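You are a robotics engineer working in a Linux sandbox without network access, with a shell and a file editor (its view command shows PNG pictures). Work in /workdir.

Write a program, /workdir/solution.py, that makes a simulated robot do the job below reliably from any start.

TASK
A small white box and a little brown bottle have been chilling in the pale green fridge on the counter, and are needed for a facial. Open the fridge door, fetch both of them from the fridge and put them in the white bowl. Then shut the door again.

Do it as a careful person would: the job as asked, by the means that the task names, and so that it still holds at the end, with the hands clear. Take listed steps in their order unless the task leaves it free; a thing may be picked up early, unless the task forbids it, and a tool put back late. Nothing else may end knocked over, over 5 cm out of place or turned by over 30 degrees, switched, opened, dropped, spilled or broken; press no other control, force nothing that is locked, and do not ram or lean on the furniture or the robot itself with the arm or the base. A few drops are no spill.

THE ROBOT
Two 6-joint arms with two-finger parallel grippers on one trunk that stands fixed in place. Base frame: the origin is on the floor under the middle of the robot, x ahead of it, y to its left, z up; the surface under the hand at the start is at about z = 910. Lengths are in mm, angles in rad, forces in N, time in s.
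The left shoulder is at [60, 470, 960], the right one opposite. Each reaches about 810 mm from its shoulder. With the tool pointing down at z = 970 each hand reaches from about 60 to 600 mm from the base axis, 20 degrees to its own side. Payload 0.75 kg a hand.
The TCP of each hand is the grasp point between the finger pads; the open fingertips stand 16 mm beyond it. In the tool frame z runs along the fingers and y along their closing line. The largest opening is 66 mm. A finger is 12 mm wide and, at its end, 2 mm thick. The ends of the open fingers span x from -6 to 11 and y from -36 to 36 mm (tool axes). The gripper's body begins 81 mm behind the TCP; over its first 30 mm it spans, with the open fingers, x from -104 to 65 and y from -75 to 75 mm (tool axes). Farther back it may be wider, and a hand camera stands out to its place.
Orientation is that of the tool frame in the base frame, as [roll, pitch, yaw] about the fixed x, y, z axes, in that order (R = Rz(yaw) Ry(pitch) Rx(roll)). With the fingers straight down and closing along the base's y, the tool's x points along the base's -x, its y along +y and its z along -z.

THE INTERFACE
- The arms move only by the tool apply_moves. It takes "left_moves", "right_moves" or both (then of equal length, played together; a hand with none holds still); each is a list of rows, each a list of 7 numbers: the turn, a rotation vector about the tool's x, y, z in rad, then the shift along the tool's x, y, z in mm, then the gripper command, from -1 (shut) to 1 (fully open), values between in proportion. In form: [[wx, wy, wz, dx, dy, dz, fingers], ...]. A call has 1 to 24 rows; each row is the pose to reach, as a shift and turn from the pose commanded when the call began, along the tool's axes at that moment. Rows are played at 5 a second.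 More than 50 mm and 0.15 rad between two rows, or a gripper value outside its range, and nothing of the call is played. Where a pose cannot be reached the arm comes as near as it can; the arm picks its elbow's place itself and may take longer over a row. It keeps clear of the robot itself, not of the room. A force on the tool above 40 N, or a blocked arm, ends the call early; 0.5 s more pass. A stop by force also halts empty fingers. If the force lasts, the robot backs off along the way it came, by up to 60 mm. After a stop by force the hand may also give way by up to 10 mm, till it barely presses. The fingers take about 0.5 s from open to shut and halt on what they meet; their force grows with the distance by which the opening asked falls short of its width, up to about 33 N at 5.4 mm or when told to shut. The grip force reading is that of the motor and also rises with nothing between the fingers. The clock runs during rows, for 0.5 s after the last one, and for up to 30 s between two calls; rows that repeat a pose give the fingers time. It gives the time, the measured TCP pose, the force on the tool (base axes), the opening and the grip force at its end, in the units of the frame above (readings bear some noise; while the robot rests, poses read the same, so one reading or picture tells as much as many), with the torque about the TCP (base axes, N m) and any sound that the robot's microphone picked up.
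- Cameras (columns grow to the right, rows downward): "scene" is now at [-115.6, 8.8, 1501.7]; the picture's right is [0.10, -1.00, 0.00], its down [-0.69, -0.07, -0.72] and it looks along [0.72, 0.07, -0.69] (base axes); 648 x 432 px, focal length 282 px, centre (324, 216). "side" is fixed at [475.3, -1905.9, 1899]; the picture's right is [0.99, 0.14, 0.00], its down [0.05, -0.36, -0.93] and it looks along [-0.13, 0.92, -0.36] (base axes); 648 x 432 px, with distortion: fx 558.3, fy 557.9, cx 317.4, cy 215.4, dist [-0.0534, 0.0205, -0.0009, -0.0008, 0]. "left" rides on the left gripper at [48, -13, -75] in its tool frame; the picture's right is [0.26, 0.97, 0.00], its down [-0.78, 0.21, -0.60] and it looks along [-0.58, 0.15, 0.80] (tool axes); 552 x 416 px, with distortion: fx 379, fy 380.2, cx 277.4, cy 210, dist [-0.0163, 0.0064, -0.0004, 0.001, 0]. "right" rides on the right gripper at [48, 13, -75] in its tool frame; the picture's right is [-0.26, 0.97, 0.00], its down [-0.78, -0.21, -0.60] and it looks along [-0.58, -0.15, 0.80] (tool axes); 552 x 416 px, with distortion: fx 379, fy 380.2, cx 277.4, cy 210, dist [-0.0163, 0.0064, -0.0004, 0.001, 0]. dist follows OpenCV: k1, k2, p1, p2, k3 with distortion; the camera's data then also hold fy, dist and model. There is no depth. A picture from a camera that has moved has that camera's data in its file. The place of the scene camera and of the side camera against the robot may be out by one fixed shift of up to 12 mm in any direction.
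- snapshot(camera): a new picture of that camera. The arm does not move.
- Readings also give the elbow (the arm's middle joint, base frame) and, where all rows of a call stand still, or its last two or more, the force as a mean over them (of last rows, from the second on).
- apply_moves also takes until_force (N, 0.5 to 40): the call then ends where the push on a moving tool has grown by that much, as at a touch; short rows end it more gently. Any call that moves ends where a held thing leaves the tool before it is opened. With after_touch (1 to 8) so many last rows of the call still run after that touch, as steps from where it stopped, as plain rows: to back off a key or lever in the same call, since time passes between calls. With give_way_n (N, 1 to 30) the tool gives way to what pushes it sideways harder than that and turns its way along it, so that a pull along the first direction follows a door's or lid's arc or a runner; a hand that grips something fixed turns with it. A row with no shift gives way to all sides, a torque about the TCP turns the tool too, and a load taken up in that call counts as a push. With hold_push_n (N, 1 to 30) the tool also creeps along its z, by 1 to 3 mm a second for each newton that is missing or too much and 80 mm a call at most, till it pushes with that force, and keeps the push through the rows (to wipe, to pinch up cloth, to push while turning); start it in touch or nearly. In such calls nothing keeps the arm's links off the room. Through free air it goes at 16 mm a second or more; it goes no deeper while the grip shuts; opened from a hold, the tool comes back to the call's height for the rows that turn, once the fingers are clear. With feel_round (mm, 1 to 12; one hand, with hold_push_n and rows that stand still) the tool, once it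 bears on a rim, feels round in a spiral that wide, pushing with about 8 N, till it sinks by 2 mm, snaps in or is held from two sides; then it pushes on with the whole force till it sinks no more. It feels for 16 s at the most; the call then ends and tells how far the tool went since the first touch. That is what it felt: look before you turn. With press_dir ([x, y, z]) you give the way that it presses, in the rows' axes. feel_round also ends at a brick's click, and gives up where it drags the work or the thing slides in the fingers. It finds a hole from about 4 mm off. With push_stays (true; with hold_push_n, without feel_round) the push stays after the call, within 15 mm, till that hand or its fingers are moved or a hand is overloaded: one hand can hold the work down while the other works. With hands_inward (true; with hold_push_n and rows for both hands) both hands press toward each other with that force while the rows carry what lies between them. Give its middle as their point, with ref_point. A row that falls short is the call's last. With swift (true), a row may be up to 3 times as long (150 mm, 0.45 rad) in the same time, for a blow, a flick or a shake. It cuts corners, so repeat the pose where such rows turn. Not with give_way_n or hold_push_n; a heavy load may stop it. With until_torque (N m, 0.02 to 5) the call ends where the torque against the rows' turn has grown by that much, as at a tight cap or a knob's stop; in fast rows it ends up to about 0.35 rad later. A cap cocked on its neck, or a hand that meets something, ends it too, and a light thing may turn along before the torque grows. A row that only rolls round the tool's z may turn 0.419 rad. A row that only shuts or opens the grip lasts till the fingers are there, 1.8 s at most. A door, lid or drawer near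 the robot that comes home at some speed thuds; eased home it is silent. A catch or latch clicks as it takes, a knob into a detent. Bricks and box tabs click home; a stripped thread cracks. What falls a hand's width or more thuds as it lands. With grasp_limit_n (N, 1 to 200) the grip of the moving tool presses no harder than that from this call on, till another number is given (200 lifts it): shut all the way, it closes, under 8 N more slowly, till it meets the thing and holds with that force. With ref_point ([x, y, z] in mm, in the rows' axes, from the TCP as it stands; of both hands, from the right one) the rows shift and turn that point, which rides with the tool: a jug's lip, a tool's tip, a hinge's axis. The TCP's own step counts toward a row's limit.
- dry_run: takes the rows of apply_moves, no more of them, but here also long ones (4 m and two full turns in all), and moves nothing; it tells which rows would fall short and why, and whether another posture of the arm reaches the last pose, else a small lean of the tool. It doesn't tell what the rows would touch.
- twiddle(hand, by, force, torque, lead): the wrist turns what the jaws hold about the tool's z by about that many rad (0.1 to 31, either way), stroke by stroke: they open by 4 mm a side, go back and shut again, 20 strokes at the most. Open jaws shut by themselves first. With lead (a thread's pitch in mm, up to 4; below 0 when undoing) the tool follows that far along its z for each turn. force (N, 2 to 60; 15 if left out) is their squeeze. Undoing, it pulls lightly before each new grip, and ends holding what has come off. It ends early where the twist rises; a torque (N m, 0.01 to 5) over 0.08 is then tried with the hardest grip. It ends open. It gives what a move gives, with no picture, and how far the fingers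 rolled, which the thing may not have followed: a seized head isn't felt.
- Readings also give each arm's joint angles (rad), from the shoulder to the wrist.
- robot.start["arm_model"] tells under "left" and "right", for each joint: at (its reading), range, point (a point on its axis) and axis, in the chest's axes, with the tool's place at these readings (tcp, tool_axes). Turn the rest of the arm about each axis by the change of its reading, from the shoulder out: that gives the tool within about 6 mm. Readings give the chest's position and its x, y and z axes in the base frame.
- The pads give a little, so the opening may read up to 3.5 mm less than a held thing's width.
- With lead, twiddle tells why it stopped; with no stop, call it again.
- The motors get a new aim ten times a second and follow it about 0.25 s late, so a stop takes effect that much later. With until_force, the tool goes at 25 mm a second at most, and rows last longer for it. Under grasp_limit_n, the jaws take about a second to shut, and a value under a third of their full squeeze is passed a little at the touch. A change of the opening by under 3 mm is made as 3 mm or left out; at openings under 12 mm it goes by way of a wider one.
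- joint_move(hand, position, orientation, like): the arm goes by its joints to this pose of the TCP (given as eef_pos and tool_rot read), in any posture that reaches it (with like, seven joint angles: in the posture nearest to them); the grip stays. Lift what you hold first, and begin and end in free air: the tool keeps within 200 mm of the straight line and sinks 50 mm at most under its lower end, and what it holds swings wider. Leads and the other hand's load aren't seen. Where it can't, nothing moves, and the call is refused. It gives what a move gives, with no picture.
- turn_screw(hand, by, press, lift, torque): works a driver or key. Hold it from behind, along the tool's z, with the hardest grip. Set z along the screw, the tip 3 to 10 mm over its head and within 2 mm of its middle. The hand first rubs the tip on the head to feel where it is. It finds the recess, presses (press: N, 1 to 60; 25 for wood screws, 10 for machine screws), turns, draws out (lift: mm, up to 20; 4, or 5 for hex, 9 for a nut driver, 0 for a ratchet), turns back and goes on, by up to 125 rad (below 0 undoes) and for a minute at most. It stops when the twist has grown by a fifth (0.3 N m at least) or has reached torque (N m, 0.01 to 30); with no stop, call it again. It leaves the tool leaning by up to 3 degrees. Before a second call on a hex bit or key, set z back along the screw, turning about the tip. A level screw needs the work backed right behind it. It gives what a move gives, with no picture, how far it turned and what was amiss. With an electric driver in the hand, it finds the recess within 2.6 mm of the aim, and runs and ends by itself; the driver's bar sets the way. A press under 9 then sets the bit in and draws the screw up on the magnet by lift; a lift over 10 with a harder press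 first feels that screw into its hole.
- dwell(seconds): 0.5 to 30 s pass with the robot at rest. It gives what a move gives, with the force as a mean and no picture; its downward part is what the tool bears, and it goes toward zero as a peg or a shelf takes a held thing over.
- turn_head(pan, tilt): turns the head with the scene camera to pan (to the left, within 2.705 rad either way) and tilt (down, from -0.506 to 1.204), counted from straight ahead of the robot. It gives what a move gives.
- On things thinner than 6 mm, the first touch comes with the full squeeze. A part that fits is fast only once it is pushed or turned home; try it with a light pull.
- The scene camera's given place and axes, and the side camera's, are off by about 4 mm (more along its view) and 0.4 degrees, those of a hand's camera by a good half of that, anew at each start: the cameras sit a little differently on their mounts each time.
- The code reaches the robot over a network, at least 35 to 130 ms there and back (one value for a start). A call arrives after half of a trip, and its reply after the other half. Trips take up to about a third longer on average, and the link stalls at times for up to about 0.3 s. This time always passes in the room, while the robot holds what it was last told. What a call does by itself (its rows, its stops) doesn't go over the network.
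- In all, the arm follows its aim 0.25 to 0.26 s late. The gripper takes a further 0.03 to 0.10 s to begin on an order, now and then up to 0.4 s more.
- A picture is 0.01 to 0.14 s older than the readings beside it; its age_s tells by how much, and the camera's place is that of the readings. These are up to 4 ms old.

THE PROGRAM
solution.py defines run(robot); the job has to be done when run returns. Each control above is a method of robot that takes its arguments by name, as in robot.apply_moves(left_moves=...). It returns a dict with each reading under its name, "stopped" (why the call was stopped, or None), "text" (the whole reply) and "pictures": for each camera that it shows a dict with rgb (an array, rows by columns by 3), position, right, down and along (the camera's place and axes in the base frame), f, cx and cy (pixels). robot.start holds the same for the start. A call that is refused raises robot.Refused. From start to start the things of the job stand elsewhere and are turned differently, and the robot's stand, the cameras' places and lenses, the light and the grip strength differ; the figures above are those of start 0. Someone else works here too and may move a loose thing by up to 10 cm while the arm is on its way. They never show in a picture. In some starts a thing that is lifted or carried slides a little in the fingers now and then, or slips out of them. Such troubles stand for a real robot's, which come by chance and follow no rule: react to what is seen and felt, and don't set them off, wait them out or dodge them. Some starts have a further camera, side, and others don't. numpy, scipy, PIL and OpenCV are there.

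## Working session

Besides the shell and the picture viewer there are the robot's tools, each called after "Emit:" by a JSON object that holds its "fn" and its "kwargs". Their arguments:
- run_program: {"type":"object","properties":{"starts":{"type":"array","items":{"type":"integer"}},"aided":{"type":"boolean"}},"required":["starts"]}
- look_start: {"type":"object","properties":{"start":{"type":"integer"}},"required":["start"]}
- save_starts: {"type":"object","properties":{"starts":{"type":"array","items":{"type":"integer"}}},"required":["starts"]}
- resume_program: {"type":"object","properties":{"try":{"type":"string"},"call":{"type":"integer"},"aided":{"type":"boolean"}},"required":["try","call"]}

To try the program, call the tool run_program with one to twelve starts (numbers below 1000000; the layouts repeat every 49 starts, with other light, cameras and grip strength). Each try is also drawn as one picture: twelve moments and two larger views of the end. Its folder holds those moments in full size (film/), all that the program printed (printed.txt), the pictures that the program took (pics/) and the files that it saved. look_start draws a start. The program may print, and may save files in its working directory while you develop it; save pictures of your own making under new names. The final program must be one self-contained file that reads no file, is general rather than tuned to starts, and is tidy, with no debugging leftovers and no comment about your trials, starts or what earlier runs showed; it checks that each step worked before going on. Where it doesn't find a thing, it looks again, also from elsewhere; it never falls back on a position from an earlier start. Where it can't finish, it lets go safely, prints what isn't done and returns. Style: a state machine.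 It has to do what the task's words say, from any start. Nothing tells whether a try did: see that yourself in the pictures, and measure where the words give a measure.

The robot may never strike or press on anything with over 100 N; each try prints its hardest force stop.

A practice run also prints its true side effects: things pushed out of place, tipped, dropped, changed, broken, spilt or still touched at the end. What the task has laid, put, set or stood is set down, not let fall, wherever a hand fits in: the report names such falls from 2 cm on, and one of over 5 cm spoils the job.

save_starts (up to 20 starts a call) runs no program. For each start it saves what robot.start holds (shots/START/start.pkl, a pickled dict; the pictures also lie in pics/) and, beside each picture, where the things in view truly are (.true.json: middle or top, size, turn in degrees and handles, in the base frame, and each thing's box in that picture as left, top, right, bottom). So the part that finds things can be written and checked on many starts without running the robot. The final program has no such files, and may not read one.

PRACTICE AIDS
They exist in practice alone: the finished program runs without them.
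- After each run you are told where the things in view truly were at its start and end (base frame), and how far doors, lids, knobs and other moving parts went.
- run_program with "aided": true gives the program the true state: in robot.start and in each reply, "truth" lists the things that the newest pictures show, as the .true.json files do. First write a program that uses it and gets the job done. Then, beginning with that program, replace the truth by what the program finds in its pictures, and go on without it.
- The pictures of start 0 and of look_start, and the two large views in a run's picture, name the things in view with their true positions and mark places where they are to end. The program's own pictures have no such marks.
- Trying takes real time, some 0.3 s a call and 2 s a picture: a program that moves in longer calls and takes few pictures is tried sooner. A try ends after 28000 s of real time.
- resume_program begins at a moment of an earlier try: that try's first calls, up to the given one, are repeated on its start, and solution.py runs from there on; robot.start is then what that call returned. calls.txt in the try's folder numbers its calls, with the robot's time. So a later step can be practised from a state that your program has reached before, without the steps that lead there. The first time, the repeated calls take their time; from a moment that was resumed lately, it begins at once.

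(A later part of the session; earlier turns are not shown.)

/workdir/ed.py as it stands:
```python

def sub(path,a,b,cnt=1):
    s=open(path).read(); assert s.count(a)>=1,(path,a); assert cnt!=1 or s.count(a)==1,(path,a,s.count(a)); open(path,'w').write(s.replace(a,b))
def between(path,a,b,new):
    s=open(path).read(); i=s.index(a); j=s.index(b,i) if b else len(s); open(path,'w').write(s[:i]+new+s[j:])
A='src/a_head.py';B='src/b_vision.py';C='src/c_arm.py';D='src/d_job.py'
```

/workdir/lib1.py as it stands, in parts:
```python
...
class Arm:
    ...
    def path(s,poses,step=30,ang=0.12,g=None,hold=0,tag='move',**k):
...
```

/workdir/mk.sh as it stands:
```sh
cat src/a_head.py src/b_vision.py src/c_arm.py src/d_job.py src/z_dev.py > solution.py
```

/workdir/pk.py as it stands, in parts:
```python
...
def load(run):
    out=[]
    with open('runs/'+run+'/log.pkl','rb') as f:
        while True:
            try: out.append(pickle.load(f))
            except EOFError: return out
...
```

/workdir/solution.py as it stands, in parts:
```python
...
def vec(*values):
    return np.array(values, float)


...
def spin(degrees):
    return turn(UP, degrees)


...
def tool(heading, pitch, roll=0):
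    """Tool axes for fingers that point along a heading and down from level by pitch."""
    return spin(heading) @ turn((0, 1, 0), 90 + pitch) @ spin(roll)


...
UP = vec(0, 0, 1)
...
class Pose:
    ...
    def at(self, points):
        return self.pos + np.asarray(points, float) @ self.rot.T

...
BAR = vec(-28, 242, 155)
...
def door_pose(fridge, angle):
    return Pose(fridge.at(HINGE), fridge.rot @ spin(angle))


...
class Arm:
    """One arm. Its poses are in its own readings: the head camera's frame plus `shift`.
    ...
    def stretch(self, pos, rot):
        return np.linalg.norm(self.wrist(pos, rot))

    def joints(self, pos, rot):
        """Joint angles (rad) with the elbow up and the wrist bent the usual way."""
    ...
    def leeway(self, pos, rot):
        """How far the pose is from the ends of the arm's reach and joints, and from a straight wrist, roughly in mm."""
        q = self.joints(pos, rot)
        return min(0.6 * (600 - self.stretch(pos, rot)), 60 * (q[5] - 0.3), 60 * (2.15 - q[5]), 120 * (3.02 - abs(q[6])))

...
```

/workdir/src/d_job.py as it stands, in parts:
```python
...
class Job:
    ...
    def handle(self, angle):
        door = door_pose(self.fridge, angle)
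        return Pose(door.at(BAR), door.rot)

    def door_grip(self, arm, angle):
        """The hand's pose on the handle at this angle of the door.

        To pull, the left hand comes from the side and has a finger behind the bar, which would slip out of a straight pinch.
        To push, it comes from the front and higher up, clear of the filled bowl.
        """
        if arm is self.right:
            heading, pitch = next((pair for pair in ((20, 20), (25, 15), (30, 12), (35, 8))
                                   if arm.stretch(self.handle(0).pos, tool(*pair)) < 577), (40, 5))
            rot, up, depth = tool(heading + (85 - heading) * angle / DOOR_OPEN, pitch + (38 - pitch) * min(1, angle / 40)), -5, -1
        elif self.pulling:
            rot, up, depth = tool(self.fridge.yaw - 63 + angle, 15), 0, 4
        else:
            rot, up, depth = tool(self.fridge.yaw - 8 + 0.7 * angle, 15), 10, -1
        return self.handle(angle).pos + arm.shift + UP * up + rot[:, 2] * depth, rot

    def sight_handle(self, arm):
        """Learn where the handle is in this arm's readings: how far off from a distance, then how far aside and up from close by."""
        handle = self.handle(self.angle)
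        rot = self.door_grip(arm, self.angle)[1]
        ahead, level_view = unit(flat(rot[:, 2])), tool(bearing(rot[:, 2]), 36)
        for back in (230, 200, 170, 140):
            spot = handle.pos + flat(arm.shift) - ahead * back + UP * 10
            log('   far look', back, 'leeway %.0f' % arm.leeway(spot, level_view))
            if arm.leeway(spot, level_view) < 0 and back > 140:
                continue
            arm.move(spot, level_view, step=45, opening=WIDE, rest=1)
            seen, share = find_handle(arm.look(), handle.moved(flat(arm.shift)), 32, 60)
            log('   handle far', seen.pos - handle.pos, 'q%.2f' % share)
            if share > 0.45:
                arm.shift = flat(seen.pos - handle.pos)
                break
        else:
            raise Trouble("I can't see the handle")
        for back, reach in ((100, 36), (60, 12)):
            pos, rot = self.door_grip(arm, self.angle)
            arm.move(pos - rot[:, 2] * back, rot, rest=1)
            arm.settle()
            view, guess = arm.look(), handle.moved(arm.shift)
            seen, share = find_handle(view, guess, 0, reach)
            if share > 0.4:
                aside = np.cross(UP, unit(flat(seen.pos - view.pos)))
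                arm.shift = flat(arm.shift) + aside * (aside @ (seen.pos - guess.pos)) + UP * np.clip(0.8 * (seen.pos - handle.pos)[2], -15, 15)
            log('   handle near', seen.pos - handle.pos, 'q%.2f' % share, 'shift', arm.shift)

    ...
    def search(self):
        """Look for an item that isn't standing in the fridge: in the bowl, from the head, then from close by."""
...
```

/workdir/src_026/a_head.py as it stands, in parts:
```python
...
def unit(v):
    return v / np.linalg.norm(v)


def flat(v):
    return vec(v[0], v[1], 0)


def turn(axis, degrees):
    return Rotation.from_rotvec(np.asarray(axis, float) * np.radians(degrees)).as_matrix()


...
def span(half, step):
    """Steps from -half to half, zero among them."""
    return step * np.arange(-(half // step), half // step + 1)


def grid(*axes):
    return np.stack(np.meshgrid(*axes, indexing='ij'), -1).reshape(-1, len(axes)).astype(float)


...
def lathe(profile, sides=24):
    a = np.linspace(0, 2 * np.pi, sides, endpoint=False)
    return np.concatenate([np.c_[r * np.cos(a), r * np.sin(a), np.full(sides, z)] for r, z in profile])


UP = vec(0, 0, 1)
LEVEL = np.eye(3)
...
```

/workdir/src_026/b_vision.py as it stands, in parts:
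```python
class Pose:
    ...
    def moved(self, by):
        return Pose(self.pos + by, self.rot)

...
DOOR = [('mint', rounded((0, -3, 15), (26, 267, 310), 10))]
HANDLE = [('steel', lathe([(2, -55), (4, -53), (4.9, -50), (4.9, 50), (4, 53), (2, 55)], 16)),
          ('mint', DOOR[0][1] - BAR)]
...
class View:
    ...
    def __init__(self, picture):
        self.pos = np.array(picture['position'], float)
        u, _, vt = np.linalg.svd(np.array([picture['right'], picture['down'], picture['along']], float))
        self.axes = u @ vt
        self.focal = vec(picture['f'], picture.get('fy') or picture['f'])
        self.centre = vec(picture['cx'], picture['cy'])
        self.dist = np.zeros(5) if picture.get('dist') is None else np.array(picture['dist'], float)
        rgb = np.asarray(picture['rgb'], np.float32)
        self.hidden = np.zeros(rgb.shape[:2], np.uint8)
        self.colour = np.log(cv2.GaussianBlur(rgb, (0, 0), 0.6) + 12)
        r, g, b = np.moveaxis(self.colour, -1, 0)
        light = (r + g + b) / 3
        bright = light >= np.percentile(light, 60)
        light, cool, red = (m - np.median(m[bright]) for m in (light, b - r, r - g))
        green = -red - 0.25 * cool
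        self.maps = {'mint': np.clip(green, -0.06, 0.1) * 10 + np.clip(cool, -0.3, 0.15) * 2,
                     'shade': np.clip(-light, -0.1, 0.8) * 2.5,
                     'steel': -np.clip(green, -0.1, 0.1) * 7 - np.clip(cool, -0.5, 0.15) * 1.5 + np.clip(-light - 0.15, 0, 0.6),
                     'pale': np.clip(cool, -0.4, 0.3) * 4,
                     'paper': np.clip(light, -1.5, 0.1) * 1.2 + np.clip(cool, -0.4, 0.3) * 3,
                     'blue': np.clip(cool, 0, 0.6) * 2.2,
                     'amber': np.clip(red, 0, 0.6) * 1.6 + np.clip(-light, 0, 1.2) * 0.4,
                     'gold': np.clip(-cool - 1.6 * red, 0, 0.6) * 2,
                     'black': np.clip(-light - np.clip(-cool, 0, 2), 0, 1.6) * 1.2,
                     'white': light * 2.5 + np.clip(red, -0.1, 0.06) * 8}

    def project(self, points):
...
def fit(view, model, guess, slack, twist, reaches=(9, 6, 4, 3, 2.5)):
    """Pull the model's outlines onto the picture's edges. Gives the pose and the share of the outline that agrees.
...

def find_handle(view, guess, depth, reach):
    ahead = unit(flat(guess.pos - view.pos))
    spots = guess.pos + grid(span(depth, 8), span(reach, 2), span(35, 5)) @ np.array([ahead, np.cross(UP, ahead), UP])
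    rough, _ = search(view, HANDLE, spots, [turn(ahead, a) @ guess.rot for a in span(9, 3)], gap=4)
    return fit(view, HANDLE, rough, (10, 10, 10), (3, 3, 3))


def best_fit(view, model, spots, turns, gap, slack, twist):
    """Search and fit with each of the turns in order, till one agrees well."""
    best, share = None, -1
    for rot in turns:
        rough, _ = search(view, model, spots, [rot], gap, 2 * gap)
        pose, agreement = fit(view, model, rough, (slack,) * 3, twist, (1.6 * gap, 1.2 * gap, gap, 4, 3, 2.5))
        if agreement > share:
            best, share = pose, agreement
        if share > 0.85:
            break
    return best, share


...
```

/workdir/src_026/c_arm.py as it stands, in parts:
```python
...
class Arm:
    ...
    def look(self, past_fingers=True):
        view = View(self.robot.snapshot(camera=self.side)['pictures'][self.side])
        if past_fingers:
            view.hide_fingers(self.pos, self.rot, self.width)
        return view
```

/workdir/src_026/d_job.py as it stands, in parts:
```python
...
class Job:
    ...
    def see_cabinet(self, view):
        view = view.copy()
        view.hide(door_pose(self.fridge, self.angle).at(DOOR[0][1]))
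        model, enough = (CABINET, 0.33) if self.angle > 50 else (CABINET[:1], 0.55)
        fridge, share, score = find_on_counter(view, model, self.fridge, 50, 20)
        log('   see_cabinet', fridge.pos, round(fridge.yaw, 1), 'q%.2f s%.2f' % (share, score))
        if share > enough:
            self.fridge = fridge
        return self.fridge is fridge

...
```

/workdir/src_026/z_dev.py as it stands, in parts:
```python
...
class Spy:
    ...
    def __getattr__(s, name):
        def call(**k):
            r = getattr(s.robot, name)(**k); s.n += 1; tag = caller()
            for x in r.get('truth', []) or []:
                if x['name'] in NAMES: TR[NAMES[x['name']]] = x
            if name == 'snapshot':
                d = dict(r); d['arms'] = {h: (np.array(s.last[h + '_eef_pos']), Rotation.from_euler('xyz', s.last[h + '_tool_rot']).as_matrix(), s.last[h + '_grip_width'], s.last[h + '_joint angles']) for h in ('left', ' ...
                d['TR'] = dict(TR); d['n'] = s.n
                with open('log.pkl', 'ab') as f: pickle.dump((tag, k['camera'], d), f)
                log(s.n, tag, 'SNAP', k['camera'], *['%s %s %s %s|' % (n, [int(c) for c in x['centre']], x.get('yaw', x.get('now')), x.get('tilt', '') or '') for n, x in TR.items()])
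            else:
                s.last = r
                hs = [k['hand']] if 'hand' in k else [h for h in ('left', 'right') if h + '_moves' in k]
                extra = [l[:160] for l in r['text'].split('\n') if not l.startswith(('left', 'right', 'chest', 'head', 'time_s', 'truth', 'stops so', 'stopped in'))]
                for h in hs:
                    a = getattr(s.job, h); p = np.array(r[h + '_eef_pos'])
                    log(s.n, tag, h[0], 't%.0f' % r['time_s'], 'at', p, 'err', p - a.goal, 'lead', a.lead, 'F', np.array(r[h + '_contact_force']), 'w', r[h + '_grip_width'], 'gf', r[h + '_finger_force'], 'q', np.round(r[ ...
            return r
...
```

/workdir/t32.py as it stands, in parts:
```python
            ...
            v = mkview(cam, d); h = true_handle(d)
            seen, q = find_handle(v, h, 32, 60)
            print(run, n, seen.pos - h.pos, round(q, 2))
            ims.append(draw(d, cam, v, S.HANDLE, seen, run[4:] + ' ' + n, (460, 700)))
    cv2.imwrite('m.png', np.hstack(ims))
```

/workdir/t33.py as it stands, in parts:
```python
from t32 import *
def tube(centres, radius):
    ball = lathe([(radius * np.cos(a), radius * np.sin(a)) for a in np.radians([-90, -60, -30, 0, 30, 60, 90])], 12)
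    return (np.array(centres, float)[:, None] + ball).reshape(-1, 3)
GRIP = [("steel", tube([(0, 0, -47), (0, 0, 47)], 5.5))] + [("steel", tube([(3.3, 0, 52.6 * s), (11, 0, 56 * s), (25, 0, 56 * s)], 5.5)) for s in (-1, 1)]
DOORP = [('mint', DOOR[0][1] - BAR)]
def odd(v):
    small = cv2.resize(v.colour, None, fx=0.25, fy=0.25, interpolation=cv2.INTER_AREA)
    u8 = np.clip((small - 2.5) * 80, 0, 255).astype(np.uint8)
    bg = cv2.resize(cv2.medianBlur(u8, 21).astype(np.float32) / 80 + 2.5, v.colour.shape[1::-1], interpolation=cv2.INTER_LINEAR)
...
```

View /workdir/m.png

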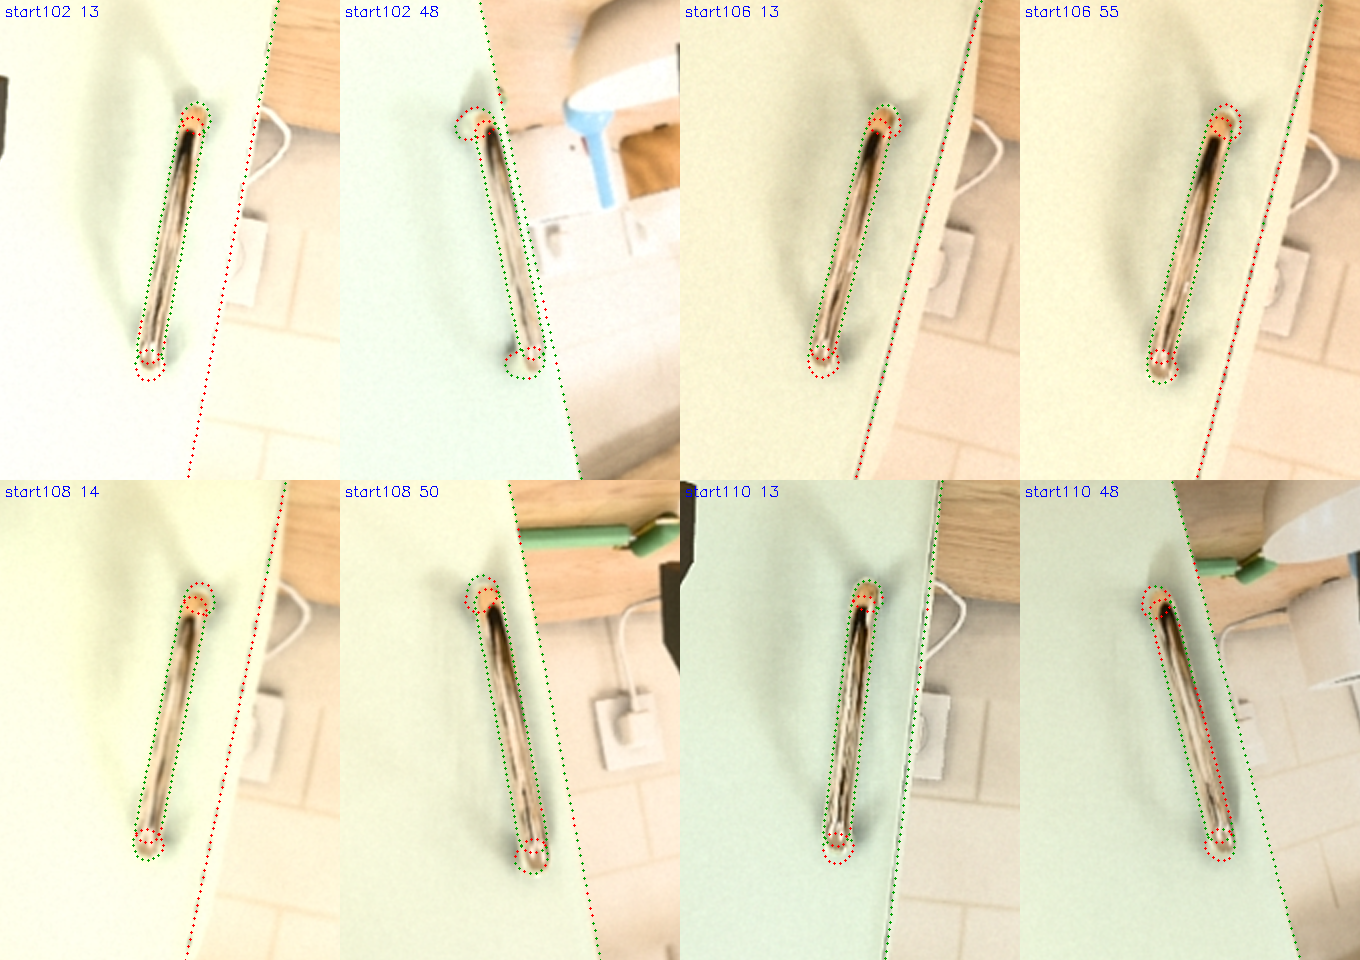

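```bash
cd /workdir && cat > t36.py <<'EOF'
import pickle, glob, numpy as np
from solution import *
class R: pass
r = R(); r.start = pickle.load(open(sorted(glob.glob('shots/*/start.pkl'))[0], 'rb'))
arm = Arm(r, 'left')
for pitch, hk in ((15, 1), (28, 0.3), (30, 0.5), (32, 0.7), (35, 0.5)):
    print('pitch', pitch, 'k', hk)
    for fx, fy in ((620, -50), (670, 0), (670, 50), (720, 50), (620, -150), (670, -50), (720, 0), (620, 50), (670, -100)):
        f = Pose(vec(fx, fy, 910)); out = []
        for a in (0, 8, 18, 28):
            h = door_pose(f, a).at(BAR); rot = tool(-63 + hk * a, pitch)
            q = arm.joints(h, rot); out.append('%5.2f %4.2f %5.2f|' % tuple(q[4:]))
        h = door_pose(f, 0).at(BAR); rot = tool(-63, pitch)
        print(' ', fx, fy, *out, 'st %.0f' % arm.stretch(h, rot), 'back q5', ['%.2f' % arm.joints(h - rot[:, 2] * b, rot)[5] for b in (60, 100)], 'far', '%.0f' % arm.leeway(h - spin(-63)[:, 0] * 200 + UP * 10, tool(-63, 36)))
EOF
python3 t36.py
```

```text
pitch 15 k 1
  620 -50  2.01 0.41 -2.14|  2.77 0.24 -2.80| -2.19 0.37  2.30| -1.75 0.68  2.00| st 395 back q5 ['0.47', '0.51'] far 26
  670 0  1.80 0.57 -2.00|  2.19 0.36 -2.30| -2.78 0.26  2.81| -1.93 0.52  2.12| st 406 back q5 ['0.65', '0.72'] far 38
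  670 50  1.74 0.68 -2.00|  2.03 0.46 -2.20|  3.06 0.26 -3.07| -2.06 0.47  2.23| st 386 back q5 ['0.79', '0.87'] far 48
  720 50  1.65 0.72 -1.91|  1.89 0.51 -2.08|  2.65 0.27 -2.70| -2.26 0.36  2.37| st 429 back q5 ['0.82', '0.90'] far 47
  620 -150  2.01 0.23 -2.08| -2.69 0.14  2.71| -1.80 0.41  1.94| -1.55 0.72  1.79| st 463 back q5 ['0.27', '0.29'] far 11
  670 -50  1.82 0.47 -1.98|  2.35 0.26 -2.42| -2.42 0.27  2.48| -1.81 0.56  2.02| st 432 back q5 ['0.53', '0.59'] far 29
  720 0  1.67 0.61 -1.88|  1.97 0.40 -2.11|  3.07 0.21 -3.07| -2.05 0.41  2.19| st 447 back q5 ['0.70', '0.77'] far 39
  620 50  1.83 0.63 -2.08|  2.20 0.40 -2.33| -2.71 0.28  2.75| -1.89 0.60  2.12| st 345 back q5 ['0.74', '0.84'] far 50
  670 -100  1.80 0.37 -1.92|  2.53 0.18 -2.56| -2.11 0.29  2.20| -1.69 0.59  1.89| st 461 back q5 ['0.43', '0.47'] far 21
pitch 28 k 0.3
  620 -50  1.03 0.38 -1.17|  0.89 0.26 -0.99|  0.23 0.15 -0.24| -0.78 0.21  0.84| st 428 back q5 ['0.46', '0.53'] far 26
  670 0  1.12 0.54 -1.34|  1.11 0.42 -1.28|  0.96 0.27 -1.06|  0.26 0.14 -0.28| st 437 back q5 ['0.63', '0.71'] far 38
  670 50  1.18 0.63 -1.46|  1.19 0.52 -1.42|  1.13 0.36 -1.29|  0.80 0.18 -0.86| st 416 back q5 ['0.75', '0.84'] far 48
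  720 50  1.13 0.70 -1.41|  1.16 0.59 -1.40|  1.14 0.44 -1.33|  1.00 0.27 -1.11| st 457 back q5 ['0.80', '0.88'] far 47
  620 -150  0.57 0.34 -0.64|  0.26 0.26 -0.29| -0.34 0.25  0.38| -0.74 0.35  0.84| st 493 back q5 ['0.36', '0.39'] far 11
  670 -50  1.01 0.47 -1.17|  0.95 0.36 -1.07|  0.65 0.22 -0.71| -0.23 0.17  0.24| st 462 back q5 ['0.54', '0.60'] far 29
  720 0  1.07 0.62 -1.29|  1.07 0.50 -1.27|  1.01 0.35 -1.14|  0.70 0.21 -0.76| st 476 back q5 ['0.70', '0.77'] far 39
  620 50  1.21 0.56 -1.47|  1.19 0.44 -1.39|  1.02 0.26 -1.13|  0.04 0.13 -0.04| st 377 back q5 ['0.69', '0.81'] far 50
  670 -100  0.84 0.43 -0.96|  0.71 0.32 -0.80|  0.28 0.22 -0.30| -0.43 0.23  0.47| st 491 back q5 ['0.48', '0.52'] far 21
pitch 30 k 0.5
  620 -50  0.90 0.41 -1.04|  0.65 0.27 -0.72| -0.24 0.21  0.26| -0.88 0.35  1.01| st 433 back q5 ['0.49', '0.56'] far 26
  670 0  1.02 0.56 -1.24|  0.95 0.41 -1.11|  0.58 0.24 -0.64| -0.45 0.22  0.50| st 442 back q5 ['0.65', '0.73'] far 38
  670 50  1.10 0.64 -1.37|  1.07 0.50 -1.28|  0.87 0.30 -0.98| -0.05 0.18  0.05| st 421 back q5 ['0.76', '0.86'] far 48
  720 50  1.06 0.71 -1.34|  1.05 0.57 -1.29|  0.95 0.38 -1.10|  0.45 0.21 -0.50| st 462 back q5 ['0.81', '0.90'] far 47
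  620 -150  0.48 0.39 -0.55|  0.10 0.31 -0.12| -0.48 0.34  0.55| -0.80 0.49  0.95| st 499 back q5 ['0.41', '0.45'] far 11
  670 -50  0.90 0.50 -1.07|  0.76 0.36 -0.87|  0.21 0.23 -0.23| -0.62 0.28  0.69| st 467 back q5 ['0.57', '0.63'] far 29
  720 0  0.98 0.64 -1.21|  0.94 0.49 -1.12|  0.74 0.32 -0.84|  0.02 0.21 -0.03| st 481 back q5 ['0.72', '0.79'] far 39
  620 50  1.12 0.57 -1.37|  1.04 0.42 -1.22|  0.61 0.23 -0.67| -0.63 0.23  0.69| st 383 back q5 ['0.71', '0.82'] far 50
  670 -100  0.73 0.47 -0.86|  0.52 0.35 -0.60| -0.07 0.27  0.07| -0.65 0.36  0.75| st 497 back q5 ['0.51', '0.56'] far 21
pitch 32 k 0.7
  620 -50  0.79 0.44 -0.93|  0.43 0.30 -0.49| -0.45 0.29  0.52| -0.91 0.48  1.10| st 439 back q5 ['0.52', '0.60'] far 26
  670 0  0.93 0.58 -1.15|  0.79 0.41 -0.93|  0.18 0.26 -0.20| -0.69 0.34  0.80| st 448 back q5 ['0.67', '0.76'] far 38
  670 50  1.01 0.66 -1.29|  0.94 0.48 -1.14|  0.53 0.28 -0.60| -0.53 0.28  0.60| st 427 back q5 ['0.77', '0.87'] far 48
  720 50  0.98 0.73 -1.27|  0.94 0.56 -1.16|  0.70 0.35 -0.81| -0.14 0.25  0.16| st 467 back q5 ['0.83', '0.91'] far 47
  620 -150  0.41 0.44 -0.48| -0.01 0.37  0.01| -0.56 0.44  0.66| -0.82 0.62  1.02| st 505 back q5 ['0.47', '0.51'] far 11
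  670 -50  0.80 0.53 -0.98|  0.59 0.37 -0.68| -0.11 0.28  0.12| -0.75 0.41  0.88| st 473 back q5 ['0.60', '0.67'] far 29
  720 0  0.90 0.66 -1.13|  0.81 0.49 -0.98|  0.43 0.31 -0.49| -0.41 0.30  0.46| st 486 back q5 ['0.74', '0.82'] far 39
  620 50  1.02 0.59 -1.28|  0.88 0.41 -1.04|  0.15 0.24 -0.17| -0.81 0.37  0.94| st 389 back q5 ['0.72', '0.83'] far 50
  670 -100  0.65 0.51 -0.78|  0.37 0.38 -0.43| -0.27 0.35  0.32| -0.74 0.49  0.88| st 502 back q5 ['0.56', '0.61'] far 21
pitch 35 k 0.5
  620 -50  0.65 0.49 -0.80|  0.40 0.39 -0.48| -0.13 0.35  0.16| -0.61 0.44  0.74| st 448 back q5 ['0.58', '0.66'] far 26
  670 0  0.80 0.62 -1.03|  0.69 0.49 -0.85|  0.34 0.36 -0.40| -0.26 0.35  0.30| st 456 back q5 ['0.72', '0.80'] far 38
  670 50  0.90 0.68 -1.18|  0.83 0.55 -1.04|  0.57 0.40 -0.68| -0.03 0.32  0.03| st 435 back q5 ['0.81', '0.90'] far 48
  720 50  0.88 0.76 -1.17|  0.83 0.62 -1.07|  0.67 0.46 -0.83|  0.26 0.34 -0.30| st 475 back q5 ['0.86', '0.95'] far 47
  620 -150  0.33 0.52 -0.40|  0.07 0.46 -0.08| -0.32 0.48  0.39| -0.60 0.58  0.75| st 513 back q5 ['0.55', '0.60'] far 11
  670 -50  0.68 0.58 -0.86|  0.52 0.46 -0.64|  0.12 0.37 -0.15| -0.39 0.40  0.46| st 482 back q5 ['0.66', '0.73'] far 29
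  720 0  0.79 0.70 -1.03|  0.72 0.57 -0.90|  0.49 0.43 -0.59|  0.01 0.36 -0.02| st 494 back q5 ['0.79', '0.86'] far 39
  620 50  0.89 0.61 -1.15|  0.77 0.48 -0.95|  0.35 0.34 -0.41| -0.37 0.35  0.44| st 397 back q5 ['0.75', '0.87'] far 50
  670 -100  0.54 0.58 -0.67|  0.35 0.48 -0.43| -0.04 0.42  0.05| -0.44 0.47  0.54| st 511 back q5 ['0.63', '0.68'] far 21
```

```bash
cd /workdir && cat > /tmp/e.py <<'EOF'
import sys; sys.path.insert(0,'/workdir')
from ed import *
sub(A,'''UP = vec(0, 0, 1)''','''def tube(centres, radius):
    ball = lathe([(radius * np.cos(a), radius * np.sin(a)) for a in np.linspace(-np.pi / 2, np.pi / 2, 7)], 12)
    return (np.array(centres, float)[:, None] + ball).reshape(-1, 3)


UP = vec(0, 0, 1)''')
sub(B,'''          ('mint', DOOR[0][1] - BAR)]
''','''          ('mint', DOOR[0][1] - BAR)]
HANDLE_FROM_SIDE = [('odd', tube([(0, 0, -47), (0, 0, 47)], 5.5)),
                    *(('odd', tube([(3.3, 0, 52.6 * end), (11, 0, 56 * end), (25, 0, 56 * end)], 5.5)) for end in (-1, 1))]
''')
sub(B,'''                     'white': light * 2.5 + np.clip(red, -0.1, 0.06) * 8}
''','''                     'white': light * 2.5 + np.clip(red, -0.1, 0.06) * 8,
                     'odd': self.oddness()}

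    def oddness(self):
        """How much each pixel differs from its wider surroundings."""
        small = cv2.resize(self.colour, None, fx=0.25, fy=0.25, interpolation=cv2.INTER_AREA)
        usual = cv2.medianBlur(np.clip((small - 2.5) * 80, 0, 255).astype(np.uint8), 21).astype(np.float32) / 80 + 2.5
        change = self.colour - cv2.resize(usual, self.colour.shape[1::-1])
        light = change.mean(2, keepdims=True)
        return np.clip(2 * np.abs(light[..., 0]) + 10 * np.linalg.norm(change - light, axis=2), 0, 1)
''')
between(B,'def find_handle','def best_fit','''def find_handle(view, model, guess, depth, reach):
    ahead = unit(flat(guess.pos - view.pos))
    spots = guess.pos + grid(span(depth, 8), span(reach, 2), span(36, 4)) @ np.array([ahead, np.cross(UP, ahead), UP])
    rough, _ = search(view, model, spots, [turn(ahead, a) @ guess.rot for a in span(9, 3)], gap=4)
    return fit(view, model, rough, (10, 10, 10), (3, 3, 3))


''')
sub(D,"tool(self.fridge.yaw - 63 + angle, 15), 0, 4","tool(self.fridge.yaw - 63 + 0.8 * angle, 30 + 0.18 * angle), 0, 4")
sub(D,"""        handle = self.handle(self.angle)
        rot = self.door_grip(arm, self.angle)[1]
""","""        handle = self.handle(self.angle)
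        model, enough = (HANDLE_FROM_SIDE, 0.65) if arm is self.left and self.pulling else (HANDLE, 0.45)
        rot = self.door_grip(arm, self.angle)[1]
""")
sub(D,"find_handle(arm.look(), handle.moved(flat(arm.shift)), 32, 60)","find_handle(arm.look(), model, handle.moved(flat(arm.shift)), 32, 60)")
sub(D,"""            if share > 0.45:
                arm.shift = flat(seen""","""            if share > enough:
                arm.shift = flat(seen""")
sub(D,"""find_handle(view, guess, 0, reach)
            if share > 0.4:""","""find_handle(view, model, guess, 0, reach)
            if share > enough - 0.05:""")
sub('src/z_dev.py',"not l.startswith(('left', 'right', 'chest',","not l.startswith((*[h + k for h in ('left', 'right') for k in ('_eef', '_tool', '_contact', '_moment', '_grip', '_finger', '_joint', '_elbow')], 'chest',")
EOF
python3 /tmp/e.py && sh mk.sh && python3 -c "import solution" && sed -i 's/seen, q = find_handle(v, h, 32, 60)/seen, q = find_handle(v, S.HANDLE_FROM_SIDE, h, 32, 60)/; s/draw(d, cam, v, S.HANDLE,/draw(d, cam, v, S.HANDLE_FROM_SIDE,/' t32.py && python3 t32.py 029_start124:37 029_start106:13 029_start118:52
```

```text
029_start124 37 [18.  12.7 10. ] 0.81
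029_start106 13 [-1.1 -6.5 23.7] 0.81
029_start118 52 [4.8 9.  4.4] 0.82
```

Emit:
{"fn": "run_program", "kwargs": {"starts": [118,106,124,142], "aided": true}}

```text
start 118: the program ran to its end; ended at 190 s after 164 calls; force stops 0; side effects: none; picture: runs/030_start118/film.png
truly, at the start (base frame, mm): skincare fridge door middle [513.0, 1.0, 1070.0], turned to 0.0 degrees (shut 0.0, open 115.0); manicure soak bowl middle [365.0, 318.0, 938.0], turned -35.0 degrees; cooling globe middle [450.0, 460.0, 972.0], turned 90.0 degrees; jade roller middle [600.0, 283.0, 918.0], turned 180.0 degrees; jade roller stone middle [600.0, 345.0, 921.0], turned to 1.6 degrees (shut 0.0, open 360.0); skincare fridge middle [670.0, 0.0, 1065.0], turned -90.0 degrees; cooling globe middle [570.0, 460.0, 972.0], turned 90.0 degrees
truly, at the end (base frame, mm): skincare fridge door middle [512.0, 1.0, 1070.0], turned to 0.0 degrees (shut 0.0, open 115.0); lavender oil bottle middle [393.0, 323.0, 960.0], turned 108.0 degrees; manicure soak bowl middle [365.0, 318.0, 938.0], turned -35.0 degrees; eye gel box middle [351.0, 312.0, 966.0], turned 98.0 degrees; cooling globe middle [450.0, 460.0, 972.0], turned 90.0 degrees; coconut oil bottle middle [480.0, 560.0, 979.0], turned -90.0 degrees; almond oil bottle middle [480.0, 660.0, 979.0], turned -90.0 degrees; cooling globe middle [570.0, 460.0, 972.0], turned 90.0 degrees; jade roller stone middle [600.0, 345.0, 921.0], turned to 1.6 degrees (shut 0.0, open 360.0)
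truly, parts that move: skincare fridge door turns from 0 (shut) to 115 (open) degrees: 0 at the start, 0 to 94.8 on the way, 0 at the end; jade roller stone turns from 0 (shut) to 360 (open) degrees: 1.6 at the start, 1.6 to 1.6 on the way, 1.6 at the end; skincare fridge power switch turns from -10 (shut) to 10 (open) degrees: -10 at the start, -10 to -10 on the way, -10 at the end; massage oil warmer power switch turns from -10 (shut) to 10 (open) degrees: -10 at the start, -10 to -10 on the way, -10 at the end
Both are in the bowl and the door is shut.

start 106: the program ran to its end; ended at 203 s after 174 calls; force stops 1, the hardest at 40 N; side effects: none; picture: runs/030_start106/film.png
truly, at the start (base frame, mm): skincare fridge door middle [563.0, 51.0, 1070.0], turned to 0.0 degrees (shut 0.0, open 115.0); manicure soak bowl middle [520.0, 339.0, 938.0], turned 76.0 degrees
truly, at the end (base frame, mm): skincare fridge door middle [560.0, 50.0, 1070.0], turned to 0.0 degrees (shut 0.0, open 115.0); lavender oil bottle middle [532.0, 344.0, 960.0], turned 114.0 degrees; manicure soak bowl middle [520.0, 339.0, 938.0], turned 76.0 degrees; eye gel box middle [498.0, 338.0, 966.0], turned 101.0 degrees; cooling globe middle [500.0, 510.0, 972.0], turned 90.0 degrees; coconut oil bottle middle [530.0, 610.0, 979.0], turned -90.0 degrees; almond oil bottle middle [530.0, 710.0, 979.0], turned -90.0 degrees; cooling globe middle [620.0, 510.0, 972.0], turned 90.0 degrees
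truly, parts that move: skincare fridge door turns from 0 (shut) to 115 (open) degrees: 0 at the start, 0 to 92.9 on the way, 0 at the end; jade roller stone turns from 0 (shut) to 360 (open) degrees: 1.6 at the start, 1.6 to 1.6 on the way, 1.6 at the end; massage oil warmer power switch turns from -10 (shut) to 10 (open) degrees: -10 at the start, -10 to -10 on the way, -10 at the end; skincare fridge power switch turns from -10 (shut) to 10 (open) degrees: -10 at the start, -10 to -10 on the way, -10 at the end
Both are in the bowl and the door is shut.

start 124: the program ran to its end; ended at 246 s after 219 calls; force stops 3, the hardest at 40 N; side effects: none; picture: runs/030_start124/film.png
truly, at the start (base frame, mm): skincare fridge door middle [563.0, 51.0, 1070.0], turned to 0.0 degrees (shut 0.0, open 115.0); manicure soak bowl middle [487.0, 214.0, 938.0], turned 103.0 degrees; cooling globe middle [500.0, 510.0, 972.0], turned 90.0 degrees
truly, at the end (base frame, mm): skincare fridge door middle [564.0, 57.0, 1070.0], turned to 0.0 degrees (shut 0.0, open 115.0); lavender oil bottle middle [493.0, 255.0, 960.0], turned 108.0 degrees; manicure soak bowl middle [474.0, 251.0, 938.0], turned 105.0 degrees; eye gel box middle [456.0, 253.0, 966.0], turned 84.0 degrees; cooling globe middle [500.0, 510.0, 972.0], turned 90.0 degrees; coconut oil bottle middle [530.0, 610.0, 979.0], turned -90.0 degrees; almond oil bottle middle [530.0, 710.0, 979.0], turned -90.0 degrees; cooling globe middle [620.0, 510.0, 972.0], turned 90.0 degrees
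truly, parts that move: skincare fridge door turns from 0 (shut) to 115 (open) degrees: 0 at the start, 0 to 95.6 on the way, 0 at the end; jade roller stone turns from 0 (shut) to 360 (open) degrees: 1.6 at the start, 1.6 to 1.6 on the way, 1.6 at the end; skincare fridge power switch turns from -10 (shut) to 10 (open) degrees: -10 at the start, -10 to -10 on the way, -10 at the end
open_door: the door sticks
Both are in the bowl and the door is shut.

start 142: the program ran to its end; ended at 188 s after 157 calls; force stops 6, the hardest at 40 N; side effects: none; picture: runs/030_start142/film.png
truly, at the start (base frame, mm): skincare fridge door middle [513.0, -99.0, 1070.0], turned to 0.0 degrees (shut 0.0, open 115.0); manicure soak bowl middle [376.0, 141.0, 938.0], turned -4.0 degrees; coconut oil bottle middle [480.0, 460.0, 979.0], turned -90.0 degrees; almond oil bottle middle [480.0, 560.0, 979.0], turned -90.0 degrees; cooling globe middle [450.0, 360.0, 972.0], turned 90.0 degrees; teal wax pot middle [450.0, 680.0, 954.0], turned 90.0 degrees; cooling globe middle [570.0, 360.0, 972.0], turned 90.0 degrees; massage oil warmer power switch middle [676.0, 505.0, 945.0], turned to -10.0 degrees (shut -10.0, open 10.0); jade roller stone middle [600.0, 245.0, 921.0], turned to 1.6 degrees (shut 0.0, open 360.0)
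truly, at the end (base frame, mm): skincare fridge door middle [509.0, -96.0, 1070.0], turned to 0.0 degrees (shut 0.0, open 115.0); lavender oil bottle middle [433.0, 127.0, 962.0], turned 78.0 degrees; manicure soak bowl middle [387.0, 138.0, 938.0], turned -6.0 degrees; eye gel box middle [363.0, 144.0, 970.0], turned 104.0 degrees; coconut oil bottle middle [480.0, 460.0, 979.0], turned -90.0 degrees; cooling globe middle [450.0, 360.0, 972.0], turned 90.0 degrees; almond oil bottle middle [480.0, 560.0, 979.0], turned -90.0 degrees; teal wax pot middle [450.0, 680.0, 954.0], turned 90.0 degrees; cooling globe middle [570.0, 360.0, 972.0], turned 90.0 degrees
truly, parts that move: skincare fridge door turns from 0 (shut) to 115 (open) degrees: 0 at the start, 0 to 95.7 on the way, 0 at the end; massage oil warmer power switch turns from -10 (shut) to 10 (open) degrees: -10 at the start, -10 to -10 on the way, -10 at the end; jade roller stone turns from 0 (shut) to 360 (open) degrees: 1.6 at the start, 1.6 to 1.6 on the way, 1.6 at the end; skincare fridge power switch turns from -10 (shut) to 10 (open) degrees: -10 at the start, -10 to -10 on the way, -10 at the end
Both are in the bowl and the door is shut.
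```

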